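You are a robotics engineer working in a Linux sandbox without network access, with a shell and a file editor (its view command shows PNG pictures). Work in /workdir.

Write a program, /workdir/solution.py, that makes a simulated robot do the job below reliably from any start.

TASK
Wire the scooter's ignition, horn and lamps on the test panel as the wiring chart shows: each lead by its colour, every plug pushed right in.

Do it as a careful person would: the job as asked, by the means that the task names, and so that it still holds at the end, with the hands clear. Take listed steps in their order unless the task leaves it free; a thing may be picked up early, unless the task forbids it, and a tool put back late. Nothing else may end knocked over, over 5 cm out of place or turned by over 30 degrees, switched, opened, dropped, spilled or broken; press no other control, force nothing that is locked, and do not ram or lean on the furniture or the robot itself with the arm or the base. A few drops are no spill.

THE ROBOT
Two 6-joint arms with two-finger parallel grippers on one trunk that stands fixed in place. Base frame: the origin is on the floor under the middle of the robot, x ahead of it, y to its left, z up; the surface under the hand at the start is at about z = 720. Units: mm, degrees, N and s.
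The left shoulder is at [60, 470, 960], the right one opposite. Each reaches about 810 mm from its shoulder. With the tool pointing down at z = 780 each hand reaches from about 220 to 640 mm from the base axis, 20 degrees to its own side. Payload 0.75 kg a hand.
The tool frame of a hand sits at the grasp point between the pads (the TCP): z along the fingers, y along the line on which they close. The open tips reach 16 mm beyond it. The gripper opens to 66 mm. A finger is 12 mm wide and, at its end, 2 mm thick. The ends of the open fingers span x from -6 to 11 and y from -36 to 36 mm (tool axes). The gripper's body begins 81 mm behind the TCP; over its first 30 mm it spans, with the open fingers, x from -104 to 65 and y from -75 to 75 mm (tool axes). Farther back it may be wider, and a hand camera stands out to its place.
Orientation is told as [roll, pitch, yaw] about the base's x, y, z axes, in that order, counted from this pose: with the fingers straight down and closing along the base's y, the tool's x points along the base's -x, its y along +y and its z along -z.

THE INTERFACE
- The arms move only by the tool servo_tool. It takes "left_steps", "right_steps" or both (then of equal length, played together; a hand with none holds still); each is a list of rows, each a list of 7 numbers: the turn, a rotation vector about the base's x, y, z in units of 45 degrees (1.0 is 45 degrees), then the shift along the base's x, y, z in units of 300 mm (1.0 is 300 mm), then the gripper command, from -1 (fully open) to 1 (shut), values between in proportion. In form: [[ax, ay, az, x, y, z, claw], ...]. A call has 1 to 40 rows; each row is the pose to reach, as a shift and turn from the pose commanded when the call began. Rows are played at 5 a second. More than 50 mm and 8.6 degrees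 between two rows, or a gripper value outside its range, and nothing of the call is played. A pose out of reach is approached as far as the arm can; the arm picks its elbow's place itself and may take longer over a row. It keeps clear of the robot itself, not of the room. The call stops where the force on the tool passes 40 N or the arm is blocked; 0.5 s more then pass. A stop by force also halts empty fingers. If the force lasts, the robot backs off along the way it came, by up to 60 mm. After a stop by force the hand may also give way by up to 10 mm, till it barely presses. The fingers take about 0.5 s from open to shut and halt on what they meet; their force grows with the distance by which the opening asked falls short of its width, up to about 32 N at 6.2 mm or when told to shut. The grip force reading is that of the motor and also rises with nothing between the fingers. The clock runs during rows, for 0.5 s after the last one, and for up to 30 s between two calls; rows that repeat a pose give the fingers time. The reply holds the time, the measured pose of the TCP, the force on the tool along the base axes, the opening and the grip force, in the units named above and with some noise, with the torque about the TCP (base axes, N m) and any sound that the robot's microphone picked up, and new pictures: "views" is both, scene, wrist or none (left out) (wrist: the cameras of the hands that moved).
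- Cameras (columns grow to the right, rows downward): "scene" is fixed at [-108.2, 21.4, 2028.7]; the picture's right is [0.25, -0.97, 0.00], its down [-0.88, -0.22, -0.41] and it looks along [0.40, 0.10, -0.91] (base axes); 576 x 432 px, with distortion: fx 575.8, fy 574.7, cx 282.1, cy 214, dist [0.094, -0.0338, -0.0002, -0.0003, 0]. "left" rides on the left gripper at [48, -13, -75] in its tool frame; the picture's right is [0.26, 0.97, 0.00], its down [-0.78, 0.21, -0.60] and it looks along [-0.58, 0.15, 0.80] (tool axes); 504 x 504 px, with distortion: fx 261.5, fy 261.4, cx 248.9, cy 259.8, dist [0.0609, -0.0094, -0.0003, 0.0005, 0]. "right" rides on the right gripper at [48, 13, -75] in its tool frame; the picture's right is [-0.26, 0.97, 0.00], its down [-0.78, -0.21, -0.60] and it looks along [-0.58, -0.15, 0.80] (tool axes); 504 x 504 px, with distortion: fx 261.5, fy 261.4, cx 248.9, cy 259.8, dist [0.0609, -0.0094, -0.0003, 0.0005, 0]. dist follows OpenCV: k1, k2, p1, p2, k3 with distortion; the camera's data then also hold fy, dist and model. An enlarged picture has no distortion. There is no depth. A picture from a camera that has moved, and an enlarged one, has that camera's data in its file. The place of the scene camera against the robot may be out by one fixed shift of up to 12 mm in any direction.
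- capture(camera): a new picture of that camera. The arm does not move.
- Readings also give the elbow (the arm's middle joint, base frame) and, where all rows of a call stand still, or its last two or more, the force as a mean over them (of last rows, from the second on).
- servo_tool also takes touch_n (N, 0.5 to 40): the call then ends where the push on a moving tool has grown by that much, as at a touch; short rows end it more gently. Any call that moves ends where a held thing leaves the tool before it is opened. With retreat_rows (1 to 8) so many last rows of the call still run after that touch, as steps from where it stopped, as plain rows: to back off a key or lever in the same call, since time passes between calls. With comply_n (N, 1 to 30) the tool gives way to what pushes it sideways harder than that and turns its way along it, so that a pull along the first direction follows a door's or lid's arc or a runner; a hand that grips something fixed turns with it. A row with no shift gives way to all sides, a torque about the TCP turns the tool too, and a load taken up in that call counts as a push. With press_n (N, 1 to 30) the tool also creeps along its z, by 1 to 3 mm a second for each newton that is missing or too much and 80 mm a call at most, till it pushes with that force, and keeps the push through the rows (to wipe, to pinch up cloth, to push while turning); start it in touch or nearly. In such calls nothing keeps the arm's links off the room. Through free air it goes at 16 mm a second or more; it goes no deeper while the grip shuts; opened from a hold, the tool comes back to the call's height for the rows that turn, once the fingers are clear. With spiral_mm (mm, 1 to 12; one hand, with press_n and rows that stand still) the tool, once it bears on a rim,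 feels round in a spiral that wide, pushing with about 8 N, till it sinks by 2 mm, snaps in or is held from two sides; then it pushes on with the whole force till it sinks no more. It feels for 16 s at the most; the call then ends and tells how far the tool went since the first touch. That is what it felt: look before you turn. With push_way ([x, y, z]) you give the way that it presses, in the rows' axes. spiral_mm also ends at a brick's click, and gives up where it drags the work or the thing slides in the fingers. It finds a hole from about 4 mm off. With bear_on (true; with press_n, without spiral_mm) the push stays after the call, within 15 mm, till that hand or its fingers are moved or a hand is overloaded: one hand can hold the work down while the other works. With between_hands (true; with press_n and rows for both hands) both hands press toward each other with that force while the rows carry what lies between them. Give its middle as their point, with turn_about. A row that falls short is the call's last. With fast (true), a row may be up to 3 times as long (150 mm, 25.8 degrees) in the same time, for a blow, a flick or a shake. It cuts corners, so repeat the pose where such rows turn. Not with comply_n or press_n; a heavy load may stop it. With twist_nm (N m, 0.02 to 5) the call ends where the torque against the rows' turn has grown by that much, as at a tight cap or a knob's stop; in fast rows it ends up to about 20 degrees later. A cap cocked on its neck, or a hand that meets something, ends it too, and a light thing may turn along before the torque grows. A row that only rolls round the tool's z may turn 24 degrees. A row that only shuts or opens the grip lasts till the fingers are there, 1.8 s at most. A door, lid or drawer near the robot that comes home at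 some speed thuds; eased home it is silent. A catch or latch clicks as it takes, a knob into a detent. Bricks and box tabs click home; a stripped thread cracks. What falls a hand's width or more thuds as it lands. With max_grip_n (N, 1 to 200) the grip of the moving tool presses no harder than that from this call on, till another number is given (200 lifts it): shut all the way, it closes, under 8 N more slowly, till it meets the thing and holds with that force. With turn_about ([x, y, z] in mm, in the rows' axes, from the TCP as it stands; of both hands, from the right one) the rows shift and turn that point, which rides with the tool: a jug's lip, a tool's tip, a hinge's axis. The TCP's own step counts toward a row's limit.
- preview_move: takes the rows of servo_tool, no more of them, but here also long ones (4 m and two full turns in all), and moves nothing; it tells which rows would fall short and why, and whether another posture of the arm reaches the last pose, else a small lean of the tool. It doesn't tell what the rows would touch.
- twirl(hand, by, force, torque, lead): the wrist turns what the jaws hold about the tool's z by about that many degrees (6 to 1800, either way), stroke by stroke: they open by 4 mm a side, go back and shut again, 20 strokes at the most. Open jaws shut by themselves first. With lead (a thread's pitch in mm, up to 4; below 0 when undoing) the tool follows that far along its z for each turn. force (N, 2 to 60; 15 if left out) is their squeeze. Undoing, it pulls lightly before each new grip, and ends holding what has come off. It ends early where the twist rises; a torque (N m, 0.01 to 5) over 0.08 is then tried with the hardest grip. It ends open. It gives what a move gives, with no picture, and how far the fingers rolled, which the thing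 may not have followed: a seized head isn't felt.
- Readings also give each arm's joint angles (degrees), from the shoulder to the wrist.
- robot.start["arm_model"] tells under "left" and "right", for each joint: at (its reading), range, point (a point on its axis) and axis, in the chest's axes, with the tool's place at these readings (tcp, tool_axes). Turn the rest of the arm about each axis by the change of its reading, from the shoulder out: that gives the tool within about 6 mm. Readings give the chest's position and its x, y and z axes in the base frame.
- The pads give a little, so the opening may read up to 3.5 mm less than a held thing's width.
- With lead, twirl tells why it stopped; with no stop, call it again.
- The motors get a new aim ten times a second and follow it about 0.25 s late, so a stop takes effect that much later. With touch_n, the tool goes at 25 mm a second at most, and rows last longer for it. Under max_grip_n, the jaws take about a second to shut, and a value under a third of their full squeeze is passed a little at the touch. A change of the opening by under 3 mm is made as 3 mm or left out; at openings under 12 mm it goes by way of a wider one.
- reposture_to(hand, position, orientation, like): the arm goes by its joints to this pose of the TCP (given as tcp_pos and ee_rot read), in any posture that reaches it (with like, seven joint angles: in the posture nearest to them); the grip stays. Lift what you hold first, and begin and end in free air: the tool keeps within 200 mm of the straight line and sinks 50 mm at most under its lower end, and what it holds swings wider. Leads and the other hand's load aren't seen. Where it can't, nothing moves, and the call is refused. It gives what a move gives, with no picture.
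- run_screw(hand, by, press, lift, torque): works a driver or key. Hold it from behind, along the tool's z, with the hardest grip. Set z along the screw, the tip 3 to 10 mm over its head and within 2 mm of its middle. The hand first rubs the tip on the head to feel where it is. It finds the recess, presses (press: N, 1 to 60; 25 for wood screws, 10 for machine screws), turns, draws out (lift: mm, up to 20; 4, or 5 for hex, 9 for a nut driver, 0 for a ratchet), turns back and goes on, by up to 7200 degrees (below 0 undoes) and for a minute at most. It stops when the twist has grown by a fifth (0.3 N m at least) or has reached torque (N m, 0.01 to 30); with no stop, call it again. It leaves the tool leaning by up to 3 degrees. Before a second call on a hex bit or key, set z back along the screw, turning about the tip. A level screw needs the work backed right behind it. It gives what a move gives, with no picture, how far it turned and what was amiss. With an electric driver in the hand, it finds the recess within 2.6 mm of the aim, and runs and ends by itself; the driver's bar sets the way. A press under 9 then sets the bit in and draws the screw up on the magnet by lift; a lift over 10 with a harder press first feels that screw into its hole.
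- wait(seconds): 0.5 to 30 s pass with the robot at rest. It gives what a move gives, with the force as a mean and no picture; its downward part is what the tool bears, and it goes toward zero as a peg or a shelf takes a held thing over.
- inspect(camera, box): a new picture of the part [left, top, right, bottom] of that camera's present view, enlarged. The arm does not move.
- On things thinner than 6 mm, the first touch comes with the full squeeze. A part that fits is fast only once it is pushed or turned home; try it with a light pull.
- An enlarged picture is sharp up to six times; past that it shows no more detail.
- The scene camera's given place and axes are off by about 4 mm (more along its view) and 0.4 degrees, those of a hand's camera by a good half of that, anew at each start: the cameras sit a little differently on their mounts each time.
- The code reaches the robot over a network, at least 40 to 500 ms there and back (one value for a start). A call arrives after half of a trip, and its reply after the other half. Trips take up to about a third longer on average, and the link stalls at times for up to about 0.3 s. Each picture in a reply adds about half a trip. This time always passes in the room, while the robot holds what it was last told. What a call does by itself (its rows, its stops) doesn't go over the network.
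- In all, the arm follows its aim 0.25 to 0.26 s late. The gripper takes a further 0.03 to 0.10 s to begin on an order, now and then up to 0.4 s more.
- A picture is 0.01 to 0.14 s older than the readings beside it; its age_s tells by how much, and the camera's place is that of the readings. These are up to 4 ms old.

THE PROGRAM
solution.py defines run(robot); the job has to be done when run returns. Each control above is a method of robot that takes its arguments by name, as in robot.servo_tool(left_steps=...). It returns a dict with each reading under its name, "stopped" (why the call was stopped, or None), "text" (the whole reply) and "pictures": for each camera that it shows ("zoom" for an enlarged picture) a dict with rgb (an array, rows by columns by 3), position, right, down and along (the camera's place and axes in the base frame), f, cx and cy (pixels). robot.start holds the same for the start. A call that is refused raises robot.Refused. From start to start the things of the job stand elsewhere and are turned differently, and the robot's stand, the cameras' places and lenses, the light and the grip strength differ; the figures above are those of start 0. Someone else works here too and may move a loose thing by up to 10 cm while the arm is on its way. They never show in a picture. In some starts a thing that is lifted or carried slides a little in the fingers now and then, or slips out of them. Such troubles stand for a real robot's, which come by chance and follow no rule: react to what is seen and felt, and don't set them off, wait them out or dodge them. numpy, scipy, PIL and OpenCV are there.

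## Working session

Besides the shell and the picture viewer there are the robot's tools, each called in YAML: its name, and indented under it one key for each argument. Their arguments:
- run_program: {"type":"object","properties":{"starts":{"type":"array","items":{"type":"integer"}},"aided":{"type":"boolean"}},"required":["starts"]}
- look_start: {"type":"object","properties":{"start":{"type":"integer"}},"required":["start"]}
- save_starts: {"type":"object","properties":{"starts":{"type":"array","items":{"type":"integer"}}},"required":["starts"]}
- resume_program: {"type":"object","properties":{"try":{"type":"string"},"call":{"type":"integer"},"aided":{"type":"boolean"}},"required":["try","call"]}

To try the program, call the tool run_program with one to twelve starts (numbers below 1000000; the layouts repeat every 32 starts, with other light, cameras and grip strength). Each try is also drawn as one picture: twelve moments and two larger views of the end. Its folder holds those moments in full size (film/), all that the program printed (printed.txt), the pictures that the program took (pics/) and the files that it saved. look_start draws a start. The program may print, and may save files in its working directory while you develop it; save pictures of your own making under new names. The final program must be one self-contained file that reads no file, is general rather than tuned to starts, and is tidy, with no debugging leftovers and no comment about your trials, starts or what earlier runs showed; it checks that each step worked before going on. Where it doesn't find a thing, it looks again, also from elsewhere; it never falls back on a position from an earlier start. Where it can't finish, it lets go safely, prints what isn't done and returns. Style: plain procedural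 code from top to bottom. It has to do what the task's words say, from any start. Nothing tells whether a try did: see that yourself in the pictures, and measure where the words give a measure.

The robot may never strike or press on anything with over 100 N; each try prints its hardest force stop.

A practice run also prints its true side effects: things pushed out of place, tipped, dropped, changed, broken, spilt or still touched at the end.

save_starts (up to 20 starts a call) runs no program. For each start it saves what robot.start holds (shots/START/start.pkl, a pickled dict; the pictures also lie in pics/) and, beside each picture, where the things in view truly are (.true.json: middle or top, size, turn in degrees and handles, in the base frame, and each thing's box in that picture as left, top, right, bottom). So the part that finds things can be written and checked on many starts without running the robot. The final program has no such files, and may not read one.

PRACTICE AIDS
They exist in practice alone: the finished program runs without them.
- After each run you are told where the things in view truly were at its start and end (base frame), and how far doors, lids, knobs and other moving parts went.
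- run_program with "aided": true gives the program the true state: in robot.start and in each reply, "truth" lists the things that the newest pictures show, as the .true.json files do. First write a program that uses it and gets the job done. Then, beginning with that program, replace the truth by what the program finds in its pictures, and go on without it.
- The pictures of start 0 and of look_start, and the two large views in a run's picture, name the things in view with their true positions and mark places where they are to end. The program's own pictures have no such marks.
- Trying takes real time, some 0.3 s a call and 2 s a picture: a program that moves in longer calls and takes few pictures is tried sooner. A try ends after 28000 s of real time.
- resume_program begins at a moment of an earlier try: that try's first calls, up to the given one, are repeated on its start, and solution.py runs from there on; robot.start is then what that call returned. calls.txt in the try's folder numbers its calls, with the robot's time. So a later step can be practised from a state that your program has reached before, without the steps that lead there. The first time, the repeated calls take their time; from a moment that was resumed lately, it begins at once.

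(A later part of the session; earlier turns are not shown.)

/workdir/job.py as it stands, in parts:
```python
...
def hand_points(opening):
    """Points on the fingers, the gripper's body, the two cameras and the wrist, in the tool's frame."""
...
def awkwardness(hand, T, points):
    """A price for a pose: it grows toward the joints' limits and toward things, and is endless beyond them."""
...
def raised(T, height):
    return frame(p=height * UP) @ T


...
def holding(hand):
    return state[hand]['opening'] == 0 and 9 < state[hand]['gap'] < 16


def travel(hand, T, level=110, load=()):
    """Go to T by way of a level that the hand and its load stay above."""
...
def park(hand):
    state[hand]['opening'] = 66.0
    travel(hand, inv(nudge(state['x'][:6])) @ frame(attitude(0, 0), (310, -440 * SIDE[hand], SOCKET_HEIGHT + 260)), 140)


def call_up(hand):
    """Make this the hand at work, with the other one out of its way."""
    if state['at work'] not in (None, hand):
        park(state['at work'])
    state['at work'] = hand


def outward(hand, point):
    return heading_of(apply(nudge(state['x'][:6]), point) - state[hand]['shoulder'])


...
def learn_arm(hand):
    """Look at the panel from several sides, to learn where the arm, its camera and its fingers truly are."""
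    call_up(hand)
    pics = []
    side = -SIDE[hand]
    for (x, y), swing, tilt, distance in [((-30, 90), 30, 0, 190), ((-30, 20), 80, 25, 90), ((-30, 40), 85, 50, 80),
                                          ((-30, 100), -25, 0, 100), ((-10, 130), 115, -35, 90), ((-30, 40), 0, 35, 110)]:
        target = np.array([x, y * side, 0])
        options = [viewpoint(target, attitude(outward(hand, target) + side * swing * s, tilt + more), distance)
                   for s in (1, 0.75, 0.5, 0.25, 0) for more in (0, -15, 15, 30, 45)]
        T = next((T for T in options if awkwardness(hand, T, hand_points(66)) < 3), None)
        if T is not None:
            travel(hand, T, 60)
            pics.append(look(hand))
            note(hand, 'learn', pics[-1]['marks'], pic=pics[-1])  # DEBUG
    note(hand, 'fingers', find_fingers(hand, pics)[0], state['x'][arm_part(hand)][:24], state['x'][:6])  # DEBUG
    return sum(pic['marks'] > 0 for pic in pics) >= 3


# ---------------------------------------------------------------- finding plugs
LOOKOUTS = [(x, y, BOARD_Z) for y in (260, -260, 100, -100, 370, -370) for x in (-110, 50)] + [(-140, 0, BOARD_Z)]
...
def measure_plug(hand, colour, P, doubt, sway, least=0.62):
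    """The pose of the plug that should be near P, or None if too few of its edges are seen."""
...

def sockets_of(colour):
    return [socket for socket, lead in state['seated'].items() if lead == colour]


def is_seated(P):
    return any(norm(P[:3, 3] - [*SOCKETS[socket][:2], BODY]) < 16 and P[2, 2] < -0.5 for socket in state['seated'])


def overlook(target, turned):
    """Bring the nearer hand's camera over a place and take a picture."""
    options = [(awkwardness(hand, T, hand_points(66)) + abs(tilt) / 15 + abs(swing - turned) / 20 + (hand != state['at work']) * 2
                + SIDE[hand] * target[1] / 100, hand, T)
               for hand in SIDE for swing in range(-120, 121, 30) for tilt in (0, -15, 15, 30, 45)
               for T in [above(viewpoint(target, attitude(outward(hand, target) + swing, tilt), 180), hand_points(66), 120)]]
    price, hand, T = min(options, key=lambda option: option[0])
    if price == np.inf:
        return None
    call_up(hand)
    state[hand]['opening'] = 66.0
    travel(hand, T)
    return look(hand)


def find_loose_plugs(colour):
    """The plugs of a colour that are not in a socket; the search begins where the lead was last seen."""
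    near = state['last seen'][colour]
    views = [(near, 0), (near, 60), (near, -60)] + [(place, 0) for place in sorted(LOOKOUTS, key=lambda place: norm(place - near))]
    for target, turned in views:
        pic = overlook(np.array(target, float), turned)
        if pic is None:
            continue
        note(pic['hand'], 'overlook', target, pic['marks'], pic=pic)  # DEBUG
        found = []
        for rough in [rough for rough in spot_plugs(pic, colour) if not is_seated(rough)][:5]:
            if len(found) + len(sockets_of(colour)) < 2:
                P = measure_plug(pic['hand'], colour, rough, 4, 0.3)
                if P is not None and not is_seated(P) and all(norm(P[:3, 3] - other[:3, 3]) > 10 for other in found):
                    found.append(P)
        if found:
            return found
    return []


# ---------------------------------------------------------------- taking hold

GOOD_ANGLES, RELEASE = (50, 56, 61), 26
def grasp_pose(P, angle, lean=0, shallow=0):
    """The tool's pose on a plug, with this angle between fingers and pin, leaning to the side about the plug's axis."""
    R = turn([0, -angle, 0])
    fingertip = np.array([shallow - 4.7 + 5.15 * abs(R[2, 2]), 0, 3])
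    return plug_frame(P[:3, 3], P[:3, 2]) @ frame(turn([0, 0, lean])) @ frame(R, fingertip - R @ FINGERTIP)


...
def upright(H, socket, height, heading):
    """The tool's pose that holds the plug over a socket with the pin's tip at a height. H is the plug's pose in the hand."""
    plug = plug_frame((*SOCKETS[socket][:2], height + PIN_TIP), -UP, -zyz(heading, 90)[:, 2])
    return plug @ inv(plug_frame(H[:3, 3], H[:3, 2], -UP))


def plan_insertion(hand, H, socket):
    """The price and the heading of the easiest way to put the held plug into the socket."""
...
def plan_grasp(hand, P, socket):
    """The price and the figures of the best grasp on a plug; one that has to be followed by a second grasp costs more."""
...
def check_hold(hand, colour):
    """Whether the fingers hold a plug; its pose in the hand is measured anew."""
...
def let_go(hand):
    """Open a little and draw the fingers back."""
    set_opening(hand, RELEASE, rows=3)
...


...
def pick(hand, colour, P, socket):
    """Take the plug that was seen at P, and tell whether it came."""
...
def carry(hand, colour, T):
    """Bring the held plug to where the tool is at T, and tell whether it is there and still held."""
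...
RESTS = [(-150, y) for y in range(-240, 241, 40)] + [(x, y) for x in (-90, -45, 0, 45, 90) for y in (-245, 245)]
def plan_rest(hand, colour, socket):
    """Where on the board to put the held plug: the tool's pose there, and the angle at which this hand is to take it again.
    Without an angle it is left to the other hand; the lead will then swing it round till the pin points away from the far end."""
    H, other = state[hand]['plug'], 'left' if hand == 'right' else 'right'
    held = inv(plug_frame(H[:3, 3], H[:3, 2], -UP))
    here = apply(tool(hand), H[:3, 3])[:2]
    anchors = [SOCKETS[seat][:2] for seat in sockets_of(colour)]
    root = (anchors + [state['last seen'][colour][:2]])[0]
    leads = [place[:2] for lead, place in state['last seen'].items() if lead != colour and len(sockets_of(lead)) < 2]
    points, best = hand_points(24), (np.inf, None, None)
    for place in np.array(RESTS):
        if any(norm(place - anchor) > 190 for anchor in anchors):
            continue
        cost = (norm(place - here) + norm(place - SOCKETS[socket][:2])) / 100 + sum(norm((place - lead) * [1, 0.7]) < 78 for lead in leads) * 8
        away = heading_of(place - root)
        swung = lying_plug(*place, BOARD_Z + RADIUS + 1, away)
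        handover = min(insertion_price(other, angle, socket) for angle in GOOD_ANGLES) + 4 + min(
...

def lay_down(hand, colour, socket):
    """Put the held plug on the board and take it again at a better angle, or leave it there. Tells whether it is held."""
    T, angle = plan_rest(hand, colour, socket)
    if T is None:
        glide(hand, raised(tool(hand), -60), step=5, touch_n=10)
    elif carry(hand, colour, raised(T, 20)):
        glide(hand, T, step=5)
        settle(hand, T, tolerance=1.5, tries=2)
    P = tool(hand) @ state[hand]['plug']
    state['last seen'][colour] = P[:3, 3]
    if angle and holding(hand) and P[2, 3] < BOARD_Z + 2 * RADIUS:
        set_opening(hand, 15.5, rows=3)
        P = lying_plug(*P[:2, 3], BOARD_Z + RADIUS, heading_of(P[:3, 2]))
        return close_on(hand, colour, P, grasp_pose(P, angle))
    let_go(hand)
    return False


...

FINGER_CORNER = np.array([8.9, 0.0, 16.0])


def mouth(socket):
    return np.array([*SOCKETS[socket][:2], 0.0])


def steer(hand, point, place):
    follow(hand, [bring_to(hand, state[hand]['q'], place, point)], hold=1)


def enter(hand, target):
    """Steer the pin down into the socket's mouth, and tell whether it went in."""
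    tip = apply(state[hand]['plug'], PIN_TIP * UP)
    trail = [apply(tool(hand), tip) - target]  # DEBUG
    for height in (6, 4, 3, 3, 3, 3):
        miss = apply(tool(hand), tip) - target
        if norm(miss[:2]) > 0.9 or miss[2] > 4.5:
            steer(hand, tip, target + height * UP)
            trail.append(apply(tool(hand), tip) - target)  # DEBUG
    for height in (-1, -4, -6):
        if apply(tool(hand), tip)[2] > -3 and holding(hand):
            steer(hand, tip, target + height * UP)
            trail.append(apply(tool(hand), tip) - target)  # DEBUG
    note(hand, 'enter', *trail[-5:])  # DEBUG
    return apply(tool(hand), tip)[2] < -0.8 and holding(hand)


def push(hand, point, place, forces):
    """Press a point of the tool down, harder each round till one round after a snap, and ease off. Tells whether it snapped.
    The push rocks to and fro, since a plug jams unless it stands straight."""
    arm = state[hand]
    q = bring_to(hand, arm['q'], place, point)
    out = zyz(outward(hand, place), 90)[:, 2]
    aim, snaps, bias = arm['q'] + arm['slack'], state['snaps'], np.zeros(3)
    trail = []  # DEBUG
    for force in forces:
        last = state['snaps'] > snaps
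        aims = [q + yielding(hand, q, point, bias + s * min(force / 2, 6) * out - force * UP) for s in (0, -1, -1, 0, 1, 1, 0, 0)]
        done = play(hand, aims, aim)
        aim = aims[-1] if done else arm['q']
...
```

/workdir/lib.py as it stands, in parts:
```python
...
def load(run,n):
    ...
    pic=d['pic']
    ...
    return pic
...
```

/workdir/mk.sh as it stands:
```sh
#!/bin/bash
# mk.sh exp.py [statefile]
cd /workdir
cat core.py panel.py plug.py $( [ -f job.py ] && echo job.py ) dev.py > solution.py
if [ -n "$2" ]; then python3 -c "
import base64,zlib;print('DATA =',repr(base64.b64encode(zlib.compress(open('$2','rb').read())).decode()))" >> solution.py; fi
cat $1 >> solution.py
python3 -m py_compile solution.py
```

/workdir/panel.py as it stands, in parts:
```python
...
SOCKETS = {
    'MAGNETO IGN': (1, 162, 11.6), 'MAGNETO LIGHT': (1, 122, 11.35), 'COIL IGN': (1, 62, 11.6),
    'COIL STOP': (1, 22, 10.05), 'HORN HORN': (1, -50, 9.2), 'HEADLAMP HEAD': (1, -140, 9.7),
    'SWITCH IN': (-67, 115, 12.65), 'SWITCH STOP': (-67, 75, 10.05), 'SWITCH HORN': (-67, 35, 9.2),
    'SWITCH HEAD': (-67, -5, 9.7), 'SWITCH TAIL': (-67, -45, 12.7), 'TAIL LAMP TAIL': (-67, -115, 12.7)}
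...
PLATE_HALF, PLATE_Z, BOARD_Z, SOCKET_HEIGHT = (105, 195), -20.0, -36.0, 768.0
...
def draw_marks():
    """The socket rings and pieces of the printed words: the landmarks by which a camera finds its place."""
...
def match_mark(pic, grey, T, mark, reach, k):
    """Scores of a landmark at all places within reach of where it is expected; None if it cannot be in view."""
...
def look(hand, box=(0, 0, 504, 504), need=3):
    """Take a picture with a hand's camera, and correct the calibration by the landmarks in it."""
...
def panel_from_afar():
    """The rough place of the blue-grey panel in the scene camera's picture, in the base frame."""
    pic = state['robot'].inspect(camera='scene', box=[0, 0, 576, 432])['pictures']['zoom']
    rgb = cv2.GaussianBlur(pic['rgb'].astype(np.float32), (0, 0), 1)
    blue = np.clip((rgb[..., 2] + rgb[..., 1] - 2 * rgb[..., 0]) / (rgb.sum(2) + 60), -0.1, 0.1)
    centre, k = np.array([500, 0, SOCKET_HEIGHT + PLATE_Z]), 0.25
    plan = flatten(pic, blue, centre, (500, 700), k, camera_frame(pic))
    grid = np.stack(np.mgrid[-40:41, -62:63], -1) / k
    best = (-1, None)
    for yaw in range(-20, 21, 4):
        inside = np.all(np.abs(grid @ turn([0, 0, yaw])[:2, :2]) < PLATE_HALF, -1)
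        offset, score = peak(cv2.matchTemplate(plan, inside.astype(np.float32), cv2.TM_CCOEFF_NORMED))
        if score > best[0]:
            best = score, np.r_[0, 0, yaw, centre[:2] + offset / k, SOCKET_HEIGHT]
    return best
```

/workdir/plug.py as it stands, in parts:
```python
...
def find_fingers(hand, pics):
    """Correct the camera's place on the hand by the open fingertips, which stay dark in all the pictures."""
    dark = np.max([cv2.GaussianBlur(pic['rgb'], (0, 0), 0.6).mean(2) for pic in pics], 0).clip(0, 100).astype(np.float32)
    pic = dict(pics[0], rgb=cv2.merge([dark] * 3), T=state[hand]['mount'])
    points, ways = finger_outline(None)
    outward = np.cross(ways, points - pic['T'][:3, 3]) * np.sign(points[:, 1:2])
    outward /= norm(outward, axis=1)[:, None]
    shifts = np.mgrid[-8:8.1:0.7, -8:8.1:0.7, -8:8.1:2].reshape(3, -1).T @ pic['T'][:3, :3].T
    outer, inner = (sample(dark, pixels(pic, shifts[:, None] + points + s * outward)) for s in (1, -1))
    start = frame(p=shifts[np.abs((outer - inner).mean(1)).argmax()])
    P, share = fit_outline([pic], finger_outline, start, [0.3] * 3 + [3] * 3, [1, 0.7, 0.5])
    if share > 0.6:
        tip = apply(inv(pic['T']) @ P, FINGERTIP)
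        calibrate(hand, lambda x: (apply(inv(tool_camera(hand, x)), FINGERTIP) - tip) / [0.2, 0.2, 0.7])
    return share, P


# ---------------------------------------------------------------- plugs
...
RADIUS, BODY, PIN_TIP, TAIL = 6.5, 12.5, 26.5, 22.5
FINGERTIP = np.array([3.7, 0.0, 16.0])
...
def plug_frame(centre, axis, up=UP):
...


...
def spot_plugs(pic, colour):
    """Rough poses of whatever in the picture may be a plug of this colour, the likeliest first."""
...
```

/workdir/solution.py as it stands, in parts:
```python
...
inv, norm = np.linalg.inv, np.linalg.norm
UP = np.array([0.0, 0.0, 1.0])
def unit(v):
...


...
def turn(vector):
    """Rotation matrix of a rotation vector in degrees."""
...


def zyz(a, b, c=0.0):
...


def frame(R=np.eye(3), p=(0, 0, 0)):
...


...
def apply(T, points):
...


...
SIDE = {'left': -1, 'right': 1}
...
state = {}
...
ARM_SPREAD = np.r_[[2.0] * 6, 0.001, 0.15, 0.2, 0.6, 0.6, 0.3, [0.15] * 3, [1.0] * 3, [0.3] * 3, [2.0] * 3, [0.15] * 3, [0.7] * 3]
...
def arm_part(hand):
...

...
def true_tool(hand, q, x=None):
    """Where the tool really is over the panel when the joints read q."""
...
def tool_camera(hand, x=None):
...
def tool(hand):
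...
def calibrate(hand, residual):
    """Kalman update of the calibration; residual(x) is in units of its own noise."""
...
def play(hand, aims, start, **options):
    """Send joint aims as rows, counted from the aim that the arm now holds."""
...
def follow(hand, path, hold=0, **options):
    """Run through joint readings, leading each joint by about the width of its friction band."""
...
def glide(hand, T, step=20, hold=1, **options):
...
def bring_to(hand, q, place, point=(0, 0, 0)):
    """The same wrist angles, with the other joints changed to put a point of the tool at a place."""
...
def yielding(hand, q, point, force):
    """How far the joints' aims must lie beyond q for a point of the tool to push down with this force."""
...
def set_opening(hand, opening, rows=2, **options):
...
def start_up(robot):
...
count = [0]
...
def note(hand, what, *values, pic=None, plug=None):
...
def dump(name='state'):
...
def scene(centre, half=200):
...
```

```bash
cd /workdir; cp job.py job_v2.py; python3 - <<'EOF'
s=open('job.py').read()
def rep(a,b):
    global s
    assert s.count(a)==1,(s.count(a),a)
    s=s.replace(a,b)
rep('''            note(hand, 'learn', pics[-1]['marks'], pic=pics[-1])  # DEBUG
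    note(hand, 'fingers', find_fingers(hand, pics)[0], state['x'][arm_part(hand)][:24], state['x'][:6])  # DEBUG
    return sum(pic['marks'] > 0 for pic in pics) >= 3
''','''            note(hand, 'learn', pics[-1]['marks'], pic=pics[-1])  # DEBUG
            if not pics[0]['marks']:
                return False
    return sum(pic['marks'] > 0 for pic in pics) >= 3 and find_fingers(hand, pics)
''')
i=s.index('def find_loose_plugs'); j=s.index('# ---------------------------------------------------------------- taking hold')
s=s[:i]+'''def find_loose_plugs(colour, socket):
    """The plugs of a colour that are not home; the search begins where the lead was last seen, and at the socket if that was tried."""
    near = state['last seen'][colour]
    views = [(near, 0), (near, 60), (near, -60)] + [(place, 0) for place in sorted(LOOKOUTS, key=lambda place: norm(place - near))]
    found, wanted = [], 2 - len(sockets_of(colour))
    for n, (target, turned) in enumerate(views):
        if len(found) == wanted or (found and n >= 3):
            break
        pic = overlook(np.array(target, float), turned)
        if pic is None:
            continue
        note(pic['hand'], 'overlook', target, pic['marks'], pic=pic)  # DEBUG
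        roughs = [rough for rough in spot_plugs(pic, colour) if not is_seated(rough)][:5]
        if socket in state['tried'] and norm(target[:2] - mouth(socket)[:2]) < 100:
            roughs.append(standing_plug(socket, 3))
        for rough in roughs:
            if len(found) < wanted and all(norm(rough[:3, 3] - other[:3, 3]) > 10 for other in found):
                P = measure_plug(pic['hand'], colour, rough, 4, 0.3)
                if P is not None and not is_seated(P) and all(norm(P[:3, 3] - other[:3, 3]) > 10 for other in found):
                    found.append(P)
    return found


'''+s[j:]
rep('''def sockets_of(colour):''','''def mouth(socket):
    return np.array([*SOCKETS[socket][:2], 0.0])


def standing_plug(socket, short=0):
    return plug_frame(mouth(socket) + (BODY + short) * UP, -UP)


def sockets_of(colour):''')
rep("norm(P[:3, 3] - [*SOCKETS[socket][:2], BODY]) < 16","norm(P[:3, 3] - mouth(socket) - BODY * UP) < 16")
rep('''    root = (anchors + [state['last seen'][colour][:2]])[0]
''','''    root = (anchors + [state['last seen'][colour][:2]])[0]
''')
rep('''def lay_down(hand, colour, socket):''','''def tow(hand, colour, place):
    """Carry the held plug far enough from the lead's other end, which is out of reach at this place, to draw that after it."""
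    points = hand_points(0)
    poses = [true_tool(hand, bring_to(hand, state[hand]['q'], (x, y, 70))) for x, y in RESTS]
    T = min(poses, key=lambda T: abs(norm(T[:2, 3] - place[:2]) - 310) / 10 + abs(T[1, 3] - place[1]) / 40 + min(awkwardness(hand, T, points), 99))
    note(hand, 'tow', T[:3, 3])  # DEBUG
    return carry(hand, colour, T)


def lay_down(hand, colour, socket):''')
i=s.index('FINGER_CORNER =')
s=s[:i]+'''FINGER_CORNER = np.array([8.9, 0.0, 16.0])


def steer(hand, point, place):
    follow(hand, [bring_to(hand, state[hand]['q'], place, point)], hold=1)


def touch_down(hand, tip, target):
    """Steer the pin down onto the socket's mouth. It aims a little short, since the arm slides outward as it presses."""
    target = target - 1.1 * zyz(outward(hand, target), 90)[:, 2]
    trail = [apply(tool(hand), tip) - target]  # DEBUG
    for height in (6, 4, 3, 3, 3, 3):
        miss = apply(tool(hand), tip) - target
        if norm(miss[:2]) > 0.9 or miss[2] > 4.5:
            steer(hand, tip, target + height * UP)
            trail.append(apply(tool(hand), tip) - target)  # DEBUG
    for height in (-1, -3):
        steer(hand, tip, target + height * UP)
        trail.append(apply(tool(hand), tip) - target)  # DEBUG
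    note(hand, 'enter', *trail[-4:])  # DEBUG


def push(hand, point, place, forces):
    """Press a point of the tool down, harder each round till one round after a snap, and ease off. Tells whether it snapped.
    The push rocks round, since a plug jams unless it stands straight; only the light rounds are used far above the place."""
    arm = state[hand]
    out = zyz(outward(hand, place), 90)[:, 2]
    aim, snaps, bias = arm['q'] + arm['slack'], state['snaps'], 0
    miss = apply(tool(hand), point) - place
    variant = (len(state['seated']) + int(state['x'][3])) % 3  # DEBUG
    trail = ['ABC'[variant]]; old = np.zeros(3)  # DEBUG
    for force in forces:
        if miss[2] < 4.5 if force < 6 else miss[2] > 7:
            continue
        last = state['snaps'] > snaps
        q = bring_to(hand, arm['q'], place + max(miss[2] - 4, 0) * UP, point)
        sway = [min(force / 2, 6) * (np.sin(a) * out + 0.35 * np.cos(a) * np.cross(UP, out)) for a in -np.arange(7) * np.pi / 3] + [0]
        if variant == 0 and force > 6: sway = [old - bias * out + s * min(force / 2, 6) * out for s in (0, -1, -1, 0, 1, 1, 0, 0)]  # DEBUG
        aims = [q + yielding(hand, q, point, side + bias * out - force * UP) for side in sway]
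        done = play(hand, aims, aim)
        aim = aims[-1] if done else arm['q']
        miss = apply(tool(hand), point) - place
        bias = np.clip(bias - 2 * (miss @ out + 0.08 * force), -4, 4)
        old = np.clip(old - 2 * miss * [1, 1, 0], -7, 7); bias *= variant != 2 or force < 6  # DEBUG
        trail += [force, np.array([miss @ out, miss @ np.cross(UP, out), miss[2] + place[2]]), round(arm['force'][2]), '*' * (state['snaps'] - snaps)]  # DEBUG
        if last or not done or norm(miss[:2]) > 5 or norm(arm['force']) > 34:
            break
    note(hand, 'pushed', *trail)  # DEBUG
    play(hand, [(aim + arm['q']) / 2, arm['q']], aim)
    arm['slack'] = np.zeros(6)
    return state['snaps'] > snaps


def shortfall(hand, colour, socket):
    """How far the plug that stands in the socket is from being right down, or None if none is seen there."""
    P = measure_plug(hand, colour, standing_plug(socket, 1), 2, 0.1, least=0.52)
    if P is None or P[2, 2] > -0.95:
        return None
    eye = (tool(hand) @ tool_camera(hand))[:3, 3] - mouth(socket)
    ray = P[:3, 3] - mouth(socket) - eye
    centre = eye - ray * (eye[:2] @ ray[:2]) / (ray[:2] @ ray[:2])
    return centre[2] - BODY if norm(centre[:2]) < 3 and norm(centre - eye - ray) < 0.06 * norm(ray) else None


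def see_home(hand, colour, socket, snapped):
    """With the open fingers just behind a plug that stands in its socket: make sure that it is right down.
    If it is not, it is pushed by its tail, where the fingers cannot slide."""
    for attempt in range(5):
        short = shortfall(hand, colour, socket)
        note(hand, 'short', short)  # DEBUG
        if snapped if short is None else short < 0.1 + 0.25 * snapped + 0.2 * attempt:
            return True
        if attempt == 4:
            return False
        place = mouth(socket) + 1.5 * unit(tool(hand)[:3, 2] * [1, 1, 0]) + (2 * BODY + 1.5 + (4 if short is None else short)) * UP
        for back in (8, 3, 0, 0):
            steer(hand, FINGER_CORNER + back * UP, place + back / 2 * UP)
        set_opening(hand, 0, rows=4)
        if state[hand]['gap'] < 3:
            let_go(hand)
            return False
        snapped |= push(hand, FINGER_CORNER, place * [1, 1, 0] + (2 * BODY + 3) * UP, (12, 17, 22, 25, 27, 28, 28))
        let_go(hand)


def insert(hand, colour, socket):
    """Carry the held plug to the socket and push it home, and tell whether that worked."""
    arm = state[hand]
    for along, across in ((0, 0), (0, 0), (1.5, 0), (-1.5, 0), (0, 1.5), (0, -1.5)):
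        price, heading = plan_insertion(hand, arm['plug'], socket)
        note(hand, 'insertion', price, heading)  # DEBUG
        if price == np.inf or not carry(hand, colour, upright(arm['plug'], socket, 22, heading)):
            return False
        if awkwardness(hand, upright(arm['plug'], socket, -15, heading), hand_points(RELEASE)) == np.inf:
            continue
        glide(hand, upright(arm['plug'], socket, 10, heading), step=8)
        pic = look(hand, (90, 0, 410, 320))
        note(hand, 'over', pic['marks'], pic=pic)  # DEBUG
        if not check_hold(hand, colour):
            return False
        state['tried'].add(socket)
        tip = apply(arm['plug'], PIN_TIP * UP)
        touch_down(hand, tip, mouth(socket) + turn([0, 0, heading]) @ [along, across, 0])
        snapped = push(hand, tip, mouth(socket) - 11 * UP, (3, 4, 5, 9, 13, 17, 20, 22))
        if snapped or (apply(tool(hand), tip)[2] < -4 and check_hold(hand, colour) and apply(tool(hand) @ arm['plug'], PIN_TIP * UP)[2] < -6):
            let_go(hand)
            return see_home(hand, colour, socket, snapped)
        glide(hand, raised(tool(hand), 20), step=5)
        if not check_hold(hand, colour):
            return False
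    return False


def connect(colour, socket):
    """Get a plug of this colour into the socket, and tell whether that worked."""
    for _ in range(6):
        plugs = find_loose_plugs(colour, socket)
        if not plugs:
            return False
        prices = [min((plan_grasp(hand, P, socket)[0], hand) for hand in SIDE) for P in plugs]
        note('left', 'options', prices)  # DEBUG
        i = np.argmin([price + norm(P[:3, 3] - state['last seen'][colour]) / 5 for (price, _), P in zip(prices, plugs)])
        (price, hand), other = prices[i], plugs[i - 1][:3, 3]
        state['last seen'][colour] = other
        if price == np.inf or not pick(hand, colour, plugs[i], socket):
            continue
        if prices[i - 1][0] == np.inf:
            tow(hand, colour, other)
        for _ in range(3):
            if holding(hand) and insert(hand, colour, socket):
                state['seated'][socket] = colour
                return True
            if not holding(hand):
                state['last seen'][colour] = np.r_[tool(hand)[:2, 3], PLATE_Z]
                break
            if not lay_down(hand, colour, socket):
                break
        else:
            let_go(hand)
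    return False


# ---------------------------------------------------------------- checking the work

def push_again(colour, socket):
    """Go back to a plug that stands too high in its socket, and tell whether it is home then."""
    H = inv(grasp_pose(np.eye(4), GOOD_ANGLES[0])) @ plug_frame((0, 0, 0), UP)
    (price, heading), hand = min((plan_insertion(hand, H, socket), hand) for hand in SIDE)
    if price == np.inf:
        return False
    call_up(hand)
    state[hand]['opening'] = RELEASE
    T = upright(H, socket, -4, heading)
    travel(hand, T @ frame(p=-35 * UP))
    look(hand)
    glide(hand, T @ frame(p=-14 * UP), step=8)
    look(hand)
    return see_home(hand, colour, socket, False)


def is_empty(pic, socket):
    """Whether the socket's ring shows, which a plug would cover."""
    score = match_mark(pic, pic['rgb'].astype(np.float32).mean(2), pic['T'], state['marks'][list(SOCKETS).index(socket)], 2, 3)
    return score is not None and score.max() > 0.8


def check_work():
    """Look at every plug once more, since work on its neighbours may have drawn it out; those that are not home are struck off."""
    unseen, faulty = list(state['seated']), []
    for turned in (0, 60, -60):
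        for y in (-100, 0, 110):
            near = [socket for socket in unseen if abs(SOCKETS[socket][1] - y) < 65]
            pic = overlook(np.array([-35, y, BODY]), turned, 15) if near else None
            if pic is not None: note(pic['hand'], 'check', y, turned, pic['marks'], pic=pic)  # DEBUG
            for socket in near if pic is not None and pic['marks'] else ():
                short = np.inf if is_empty(pic, socket) else shortfall(pic['hand'], state['seated'][socket], socket)
                note(pic['hand'], 'checked', socket, short)  # DEBUG
                if short is not None:
                    unseen.remove(socket)
                    faulty += [socket] * int(short > 1.5)
    note('left', 'unseen', unseen, faulty)  # DEBUG
    for socket in faulty:
        colour = state['seated'].pop(socket)
        state['last seen'][colour] = mouth(socket)
        if push_again(colour, socket):
            state['seated'][socket] = colour


# ---------------------------------------------------------------- the job

# The wiring chart: each lead, its two sockets in the order in which they are wired, and the place beside the panel where it is kept.
WIRING = [('red', 'MAGNETO IGN', 'COIL IGN', (60, 255)), ('yellow', 'MAGNETO LIGHT', 'SWITCH IN', (20, 255)),
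          ('white', 'SWITCH STOP', 'COIL STOP', (-70, 255)), ('green', 'HORN HORN', 'SWITCH HORN', (110, -255)),
          ('blue', 'HEADLAMP HEAD', 'SWITCH HEAD', (20, -255)), ('purple', 'TAIL LAMP TAIL', 'SWITCH TAIL', (-70, -255))]


def find_panel():
    """Find the panel and learn both arms by it; if that fails, the arms are moved aside for another look."""
    for _ in range(3):
        state['x'] = np.r_[panel_from_afar(), np.zeros(60)]
        state['P'] = np.diag(np.r_[0.1, 0.1, 2, 15, 15, 1, ARM_SPREAD, ARM_SPREAD] ** 2)
        if learn_arm('right') and learn_arm('left'):
            return True
        for hand in SIDE:
            park(hand)
    return False


def open_jobs():
    return [(colour, socket) for colour, *sockets, _ in WIRING for socket in sockets if socket not in state['seated']]


def wire_panel():
    if not find_panel():
        print('The panel was not found.')
        return
    dump('learnt')  # DEBUG
    for _ in range(3):
        for colour, socket in open_jobs():
            ok = connect(colour, socket)  # DEBUG=connect(colour, socket)
            print('RESULT', colour, socket, ok); scene((-20, 0, 30), 300); dump(socket.replace(' ', '_'))  # DEBUG
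        check_work()
        if not open_jobs():
            return


def run(robot):
    start_up(robot)
    state.update({'marks': draw_marks(), 'seated': {}, 'tried': set(), 'prices': {}, 'at work': 'right',
                  'last seen': {colour: np.array([*place, BOARD_Z]) for colour, _, _, place in WIRING}})
    try:
        wire_panel()
    except robot.Refused as reason:
        print('A move was refused:', reason)
    if holding(state['at work']):
        let_go(state['at work'])
    park(state['at work'])
    for colour, socket in open_jobs():
        print(f'Not done: no {colour} plug is home in {socket}.')
    scene((-20, 0, 30), 300); print(' ' * 3000)  # DEBUG
'''
rep('''def overlook(target, turned):
    """Bring the nearer hand's camera over a place and take a picture."""
    options = [(awkwardness(hand, T, hand_points(66)) + abs(tilt) / 15 +''','''def overlook(target, turned, slant=0):
    """Bring the nearer hand's camera over a place and take a picture."""
    options = [(awkwardness(hand, T, hand_points(66)) + abs(tilt - slant) / 15 +''')
open('job.py','w').write(s)
s=open('plug.py').read()
rep('''        calibrate(hand, lambda x: (apply(inv(tool_camera(hand, x)), FINGERTIP) - tip) / [0.2, 0.2, 0.7])
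    return share, P
''','''        calibrate(hand, lambda x: (apply(inv(tool_camera(hand, x)), FINGERTIP) - tip) / [0.2, 0.2, 0.7])
    note(hand, 'fingers', share, state['x'][arm_part(hand)][:24], state['x'][:6])  # DEBUG
    return share > 0.6
''')
open('plug.py','w').write(s)
s=open('panel.py').read()
rep('''            best = score, np.r_[0, 0, yaw, centre[:2] + offset / k, SOCKET_HEIGHT]
    return best''','''            best = score, np.r_[0, 0, yaw, centre[:2] + offset / k, SOCKET_HEIGHT]
    return best[1]''')
open('panel.py','w').write(s)
EOF
echo > empty.py; ./mk.sh empty.py; grep -h " fingers\| learn " runs/02[4-7]*/printed.txt runs/019*/printed.txt | cut -c1-40 | awk '{printf "%s %s %s; ", $2,$4,$5} /fingers/ {print ""}' | cut -c1-200; python3 -m pyflakes solution.py 2>&1 | head
```

```text
r p001 51; r p002 32; r p003 30; r p004 24; r p005 33; r 0.95 [-0.9; 
l p006 25; l p007 28; l p008 20; l p009 24; l p010 15; l p011 36; l 0.90 [-0.9; 
r p001 51; r p002 36; r p003 22; r p004 28; r p005 10; r p006 32; r 0.89 [-0.9; 
l p007 35; l p008 31; l p009 21; l p010 35; l p011 16; l p012 39; l 0.83 [0.0; 
r p001 51; r p002 36; r p003 22; r p004 28; r p005 11; r p006 30; r 0.84 [-0.9; 
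r p001 46; r p002 22; r p003 22; r p004 26; r p005 33; r 0.92 [0.2; 
l p006 34; l p007 30; l p008 23; l p009 30; l p010 18; l p011 40; l 0.66 [0.2; 
r p001 43; r p002 30; r p003 27; r p004 30; r p005 9; r p006 28; r 0.83 [0.6; 
l p007 44; l p008 31; l p009 22; l p010 39; l p011 18; l p012 39; l 0.86 [2.5; 
r p001 51; r p002 36; r p003 22; r p004 28; r p005 11; r p006 31; r 0.88 [-0.9; 
l p007 35; l p008 30; l p009 21; l p010 34; l p011 16; l p012 34; l 0.88 [0.0; 
r p001 42; r p002 37; r p003 22; r p004 31; r p005 8; r p006 28; r 0.92 [-0.1; 
l p007 31; l p008 29; l p009 22; l p010 31; l p011 14; l p012 35; l 0.92 [0.6; 
python3.13: No module named pyflakes
```

```bash
cd /workdir; python3 - <<'EOF'
s=open('job.py').read()
def rep(a,b):
    global s
    assert s.count(a)==1,(s.count(a),a)
    s=s.replace(a,b)
rep('''    return sum(pic['marks'] > 0 for pic in pics) >= 3 and find_fingers(hand, pics)
''','''    if sum(pic['marks'] > 0 for pic in pics) < 3:
        return False
    find_fingers(hand, pics)
    return True
''')
rep('''        if price == np.inf or not pick(hand, colour, plugs[i], socket):
            continue
''','''        if price == np.inf:
            return False
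        if not pick(hand, colour, plugs[i], socket):
            continue
''')
rep('''        for _ in range(3):
            if holding(hand) and insert''','''        for keep in (True, True, True, False):
            if holding(hand) and insert''')
rep('''            if not lay_down(hand, colour, socket):
                break
        else:
            let_go(hand)
''','''            if not lay_down(hand, colour, socket, keep):
                break
''')
rep('''def lay_down(hand, colour, socket):
    """Put the held plug on the board and take it again at a better angle, or leave it there. Tells whether it is held."""''','''def lay_down(hand, colour, socket, keep):
    """Put the held plug on the board and, if it is to be kept, take it again at a better angle. Tells whether it is held."""''')
rep("    if angle and holding(hand) and P[2, 3]","    if keep and angle and holding(hand) and P[2, 3]")
open('job.py','w').write(s)
s=open('plug.py').read()
rep('''    if share > 0.6:
        tip''','''    if share > 0.5:
        tip''')
rep('''    return share > 0.6
''','')
open('plug.py','w').write(s)
EOF
./mk.sh empty.py; cat > t23.py <<'EOF'
exec(open('/workdir/lib.py').read())
pic=load('027_start5','p006'); print({k:v for k,v in state['right'].items()})
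import ast,builtins
src=open('solution.py').read(); tree=ast.parse(src)
g={n.id for n in ast.walk(tree) if isinstance(n,ast.Name) and isinstance(n.ctx,ast.Store)}|{n.name for n in ast.walk(tree) if isinstance(n,ast.FunctionDef)}|{n.arg for n in ast.walk(tree) if isinstance(n,ast.arg)}|set(dir(builtins))
print({n.id for n in ast.walk(tree) if isinstance(n,ast.Name)}-g)
EOF
python3 t23.py
```

```text
{'shoulder': array([  60., -470.,  960.]), 'opening': 66.0, 'plug': None, 'slack': array([ 0.1 , -0.79,  0.22, -0.1 , -0.1 , -0.05]), 'seen_at': array([59.46, 32.47, 86.91,  8.14, 28.69, -4.8 ]), 'mount': array([[ -0.26,  -0.78,  -0.58,  47.7 ],
       [  0.97,  -0.21,  -0.15,  12.65],
       [  0.  ,  -0.6 ,   0.8 , -75.25],
       [  0.  ,   0.  ,   0.  ,   1.  ]]), 'q': array([59.46, 32.47, 86.91,  8.14, 28.69, -4.8 ]), 'gap': 66.1, 'force': array([ 3.2,  6.9, -1.3])}
{'base64', 'gaussian_filter1d', 'reason', 'pickle', 'np', 'cv2', 'zlib', 'Rotation'}
```

run_program:
  starts: [33,38,49,55,45,35]

```text
start 33: the program ran to its end; ended at 1989 s after 1360 calls; force stops 3, the hardest at 40 N; side effects: el blue lead is still touched; picture: runs/028_start33/film.png
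truly, at the start (base frame, mm): red lead middle [627.0, 482.0, 735.0]; red plug middle [604.0, 398.0, 739.0], turned 1.0 degrees; red plug middle [652.0, 399.0, 739.0], turned 1.0 degrees; yellow lead middle [537.0, 481.0, 735.0]; yellow plug middle [514.0, 397.0, 739.0], turned 1.0 degrees; yellow plug middle [562.0, 398.0, 739.0], turned 1.0 degrees; white lead middle [446.0, 480.0, 735.0]; white plug middle [424.0, 396.0, 739.0], turned 1.0 degrees; white plug middle [472.0, 396.0, 739.0], turned 1.0 degrees; green lead middle [635.0, -186.0, 735.0]; green plug middle [610.0, -103.0, 739.0], turned 1.0 degrees; green plug middle [658.0, -102.0, 739.0], turned 1.0 degrees; blue lead middle [545.0, -187.0, 735.0]; blue plug middle [520.0, -104.0, 739.0], turned 1.0 degrees; blue plug middle [568.0, -103.0, 739.0], turned 1.0 degrees; purple lead middle [455.0, -189.0, 735.0]
truly, at the end (base frame, mm): red lead middle [580.0, 270.0, 837.0]; red plug middle [541.0, 309.0, 779.0], turned -166.0 degrees; red plug middle [542.0, 210.0, 779.0], turned -124.0 degrees; yellow lead middle [520.0, 295.0, 849.0]; yellow plug middle [474.0, 262.0, 779.0], turned -163.0 degrees; yellow plug middle [542.0, 269.0, 779.0], turned -152.0 degrees; white lead middle [519.0, 165.0, 770.0]; white plug middle [535.0, 197.0, 775.0], turned -125.0 degrees; white plug middle [474.0, 222.0, 779.0], turned -162.0 degrees; green lead middle [518.0, 110.0, 780.0]; green plug middle [544.0, 98.0, 779.0], turned 28.0 degrees; green plug middle [494.0, 57.0, 757.0], turned 92.0 degrees; blue lead middle [485.0, 72.0, 812.0]; blue plug middle [544.0, 8.0, 779.0], turned -1.0 degrees; purple lead middle [476.0, 73.0, 790.0]; purple plug middle [475.0, 102.0, 781.0], turned -2.0 degrees

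start 38: the program ran to its end; ended at 950 s after 627 calls; force stops 0; side effects: none; picture: runs/028_start38/film.png
truly, at the start (base frame, mm): red lead middle [530.0, 518.0, 735.0]; red plug middle [507.0, 434.0, 739.0], turned 1.0 degrees; red plug middle [555.0, 434.0, 739.0], turned 1.0 degrees; yellow lead middle [440.0, 517.0, 735.0]; yellow plug middle [417.0, 433.0, 739.0], turned 1.0 degrees; yellow plug middle [465.0, 433.0, 739.0], turned 1.0 degrees; white lead middle [349.0, 516.0, 735.0]; white plug middle [327.0, 432.0, 739.0], turned 1.0 degrees; white plug middle [375.0, 432.0, 739.0], turned 1.0 degrees; green lead middle [537.0, -150.0, 735.0]; green plug middle [512.0, -67.0, 739.0], turned 1.0 degrees; green plug middle [560.0, -66.0, 739.0], turned 1.0 degrees; blue lead middle [447.0, -151.0, 735.0]; blue plug middle [422.0, -68.0, 739.0], turned 1.0 degrees; blue plug middle [470.0, -68.0, 739.0], turned 1.0 degrees; purple lead middle [356.0, -152.0, 735.0]
truly, at the end (base frame, mm): red lead middle [482.0, 306.0, 838.0]; red plug middle [445.0, 344.0, 779.0], turned -144.0 degrees; red plug middle [446.0, 244.0, 779.0], turned -117.0 degrees; yellow lead middle [423.0, 330.0, 848.0]; yellow plug middle [378.0, 296.0, 779.0], turned -140.0 degrees; yellow plug middle [446.0, 304.0, 779.0], turned -156.0 degrees; white lead middle [417.0, 197.0, 802.0]; white plug middle [447.0, 204.0, 778.0], turned -175.0 degrees; white plug middle [378.0, 256.0, 779.0], turned -153.0 degrees; green lead middle [395.0, 159.0, 805.0]; green plug middle [379.0, 216.0, 779.0], turned 60.0 degrees; green plug middle [448.0, 132.0, 779.0], turned 26.0 degrees; blue lead middle [404.0, 93.0, 802.0]; blue plug middle [379.0, 176.0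, 779.0], turned 56.0 degrees; blue plug middle [449.0, 42.0, 779.0], turned 25.0 degrees; purple lead middle [412.0, 96.0, 837.0]

start 49: the program ran to its end; ended at 2319 s after 1651 calls; force stops 2, the hardest at 40 N; side effects: none; picture: runs/028_start49/film.png
truly, at the start (base frame, mm): red lead middle [575.0, 381.0, 735.0]; red plug middle [552.0, 298.0, 739.0], turned 0.0 degrees; red plug middle [600.0, 298.0, 739.0], turned 0.0 degrees; yellow lead middle [486.0, 381.0, 735.0]; yellow plug middle [462.0, 297.0, 739.0], turned 0.0 degrees; yellow plug middle [510.0, 297.0, 739.0], turned 0.0 degrees; white lead middle [395.0, 381.0, 735.0]; white plug middle [372.0, 297.0, 739.0], turned 0.0 degrees; white plug middle [420.0, 297.0, 739.0], turned 0.0 degrees; green lead middle [578.0, -287.0, 735.0]; green plug middle [553.0, -203.0, 739.0], turned 0.0 degrees; green plug middle [601.0, -203.0, 739.0], turned 0.0 degrees; blue lead middle [488.0, -287.0, 735.0]; blue plug middle [463.0, -204.0, 739.0], turned 0.0 degrees; blue plug middle [511.0, -204.0, 739.0], turned 0.0 degrees; purple lead middle [397.0, -288.0, 735.0]
truly, at the end (base frame, mm): red lead middle [523.0, 166.0, 844.0]; red plug middle [489.0, 208.0, 779.0], turned -164.0 degrees; red plug middle [489.0, 108.0, 779.0], turned -140.0 degrees; yellow lead middle [457.0, 126.0, 821.0]; yellow plug middle [421.0, 161.0, 778.0], turned -177.0 degrees; yellow plug middle [489.0, 168.0, 779.0], turned -168.0 degrees; white lead middle [442.0, 60.0, 797.0]; white plug middle [421.0, 121.0, 779.0], turned -152.0 degrees; white plug middle [489.0, 68.0, 779.0], turned 23.0 degrees; green lead middle [429.0, 22.0, 806.0]; green plug middle [421.0, 81.0, 779.0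], turned 26.0 degrees; green plug middle [490.0, -4.0, 779.0], turned 5.0 degrees; blue lead middle [462.0, -3.0, 802.0]; blue plug middle [421.0, 41.0, 780.0], turned 128.0 degrees; blue plug middle [490.0, -94.0, 779.0], turned 15.0 degrees; purple lead middle [397.0, -288.0, 735.0]

start 55: the program ran to its end; ended at 1003 s after 623 calls; force stops 0; side effects: none; picture: runs/028_start55/film.png
truly, at the start (base frame, mm): red lead middle [472.0, 498.0, 735.0]; red plug middle [449.0, 414.0, 739.0], turned 0.0 degrees; red plug middle [497.0, 414.0, 739.0], turned 0.0 degrees; yellow lead middle [383.0, 497.0, 735.0]; yellow plug middle [359.0, 414.0, 739.0], turned 0.0 degrees; yellow plug middle [407.0, 414.0, 739.0], turned 0.0 degrees; white lead middle [292.0, 497.0, 735.0]; white plug middle [269.0, 413.0, 739.0], turned 0.0 degrees; white plug middle [317.0, 413.0, 739.0], turned 0.0 degrees; green lead middle [474.0, -171.0, 735.0]; green plug middle [449.0, -87.0, 739.0], turned 0.0 degrees; green plug middle [497.0, -87.0, 739.0], turned 0.0 degrees; blue lead middle [384.0, -171.0, 735.0]; blue plug middle [359.0, -87.0, 739.0], turned 0.0 degrees; blue plug middle [407.0, -87.0, 739.0], turned 0.0 degrees; purple lead middle [293.0, -171.0, 735.0]
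truly, at the end (base frame, mm): red lead middle [423.0, 288.0, 839.0]; red plug middle [388.0, 325.0, 779.0], turned -134.0 degrees; red plug middle [388.0, 225.0, 779.0], turned -112.0 degrees; yellow lead middle [364.0, 308.0, 852.0]; yellow plug middle [320.0, 278.0, 779.0], turned -137.0 degrees; yellow plug middle [388.0, 285.0, 779.0], turned -153.0 degrees; white lead middle [366.0, 183.0, 801.0]; white plug middle [388.0, 185.0, 779.0], turned -178.0 degrees; white plug middle [320.0, 238.0, 779.0], turned -124.0 degrees; green lead middle [349.0, 126.0, 804.0]; green plug middle [320.0, 198.0, 779.0], turned 50.0 degrees; green plug middle [388.0, 113.0, 779.0], turned 16.0 degrees; blue lead middle [357.0, 95.0, 811.0]; blue plug middle [320.0, 158.0, 779.0], turned -139.0 degrees; blue plug middle [388.0, 24.0, 779.0], turned 25.0 degrees; purple lead middle [353.0, 97.0, 808.0]

start 45: the program ran to its end; ended at 764 s after 458 calls; force stops 8, the hardest at 50 N; side effects: none; picture: runs/028_start45/film.png
truly, at the start (base frame, mm): red lead middle [626.0, 432.0, 735.0]; red plug middle [604.0, 348.0, 739.0], turned 1.0 degrees; red plug middle [652.0, 349.0, 739.0], turned 1.0 degrees; yellow lead middle [536.0, 431.0, 735.0]; yellow plug middle [514.0, 347.0, 739.0], turned 1.0 degrees; yellow plug middle [562.0, 348.0, 739.0], turned 1.0 degrees; white lead middle [446.0, 429.0, 735.0]; white plug middle [424.0, 345.0, 739.0], turned 1.0 degrees; white plug middle [472.0, 346.0, 739.0], turned 1.0 degrees; green lead middle [636.0, -236.0, 735.0]; green plug middle [610.0, -153.0, 739.0], turned 1.0 degrees; green plug middle [658.0, -152.0, 739.0], turned 1.0 degrees; blue lead middle [546.0, -237.0, 735.0]; blue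 plug middle [520.0, -154.0, 739.0], turned 1.0 degrees; blue plug middle [568.0, -153.0, 739.0], turned 1.0 degrees; purple lead middle [455.0, -239.0, 735.0]
truly, at the end (base frame, mm): red lead middle [578.0, 222.0, 841.0]; red plug middle [543.0, 260.0, 779.0], turned -156.0 degrees; red plug middle [544.0, 160.0, 779.0], turned -127.0 degrees; yellow lead middle [522.0, 244.0, 848.0]; yellow plug middle [475.0, 212.0, 779.0], turned 177.0 degrees; yellow plug middle [543.0, 220.0, 779.0], turned -162.0 degrees; white lead middle [527.0, 120.0, 802.0]; white plug middle [544.0, 120.0, 779.0], turned -154.0 degrees; white plug middle [476.0, 172.0, 779.0], turned -152.0 degrees; green lead middle [615.0, -14.0, 802.0]; green plug middle [598.0, -111.0, 742.0], turned 84.0 degrees; green plug middle [545.0, 48.0, 784.0], turned -8.0 degrees; blue lead middle [546.0, -237.0, 735.0]; blue plug middle [520.0, -154.0, 739.0], turned -179.0 degrees; blue plug middle [568.0, -153.0, 739.0], turned -179.0 degrees; purple lead middle [455.0, -238.0, 735.0]

start 35: the program ran to its end; ended at 1090 s after 617 calls; force stops 0; side effects: none; picture: runs/028_start35/film.png
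truly, at the start (base frame, mm): red lead middle [483.0, 416.0, 735.0]; red plug middle [459.0, 332.0, 739.0], turned 0.0 degrees; red plug middle [507.0, 332.0, 739.0], turned 0.0 degrees; yellow lead middle [394.0, 416.0, 735.0]; yellow plug middle [369.0, 333.0, 739.0], turned 0.0 degrees; yellow plug middle [417.0, 332.0, 739.0], turned 0.0 degrees; white lead middle [303.0, 417.0, 735.0]; white plug middle [279.0, 333.0, 739.0], turned 0.0 degrees; white plug middle [327.0, 333.0, 739.0], turned 0.0 degrees; green lead middle [479.0, -253.0, 735.0]; green plug middle [455.0, -169.0, 739.0], turned 0.0 degrees; green plug middle [503.0, -169.0, 739.0], turned 0.0 degrees; blue lead middle [389.0, -252.0, 735.0]; blue plug middle [365.0, -168.0, 739.0], turned 0.0 degrees; blue plug middle [413.0, -169.0, 739.0], turned 0.0 degrees; purple lead middle [298.0, -252.0, 735.0]
truly, at the end (base frame, mm): red lead middle [432.0, 204.0, 841.0]; red plug middle [397.0, 244.0, 779.0], turned -157.0 degrees; red plug middle [396.0, 144.0, 779.0], turned -121.0 degrees; yellow lead middle [375.0, 230.0, 848.0]; yellow plug middle [328.0, 197.0, 779.0], turned -149.0 degrees; yellow plug middle [396.0, 204.0, 779.0], turned -159.0 degrees; white lead middle [364.0, 96.0, 808.0]; white plug middle [396.0, 104.0, 779.0], turned 161.0 degrees; white plug middle [328.0, 157.0, 779.0], turned -128.0 degrees; green lead middle [379.0, 66.0, 840.0]; green plug middle [328.0, 117.0, 779.0], turned 64.0 degrees; green plug middle [395.0, 32.0, 779.0], turned 13.0 degrees; blue lead middle [351.0, -3.0, 807.0]; blue plug middle [328.0, 77.0, 779.0], turned 107.0 degrees; blue plug middle [394.0, -58.0, 779.0], turned 15.0 degrees; purple lead middle [352.0, 19.0, 802.0]
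```

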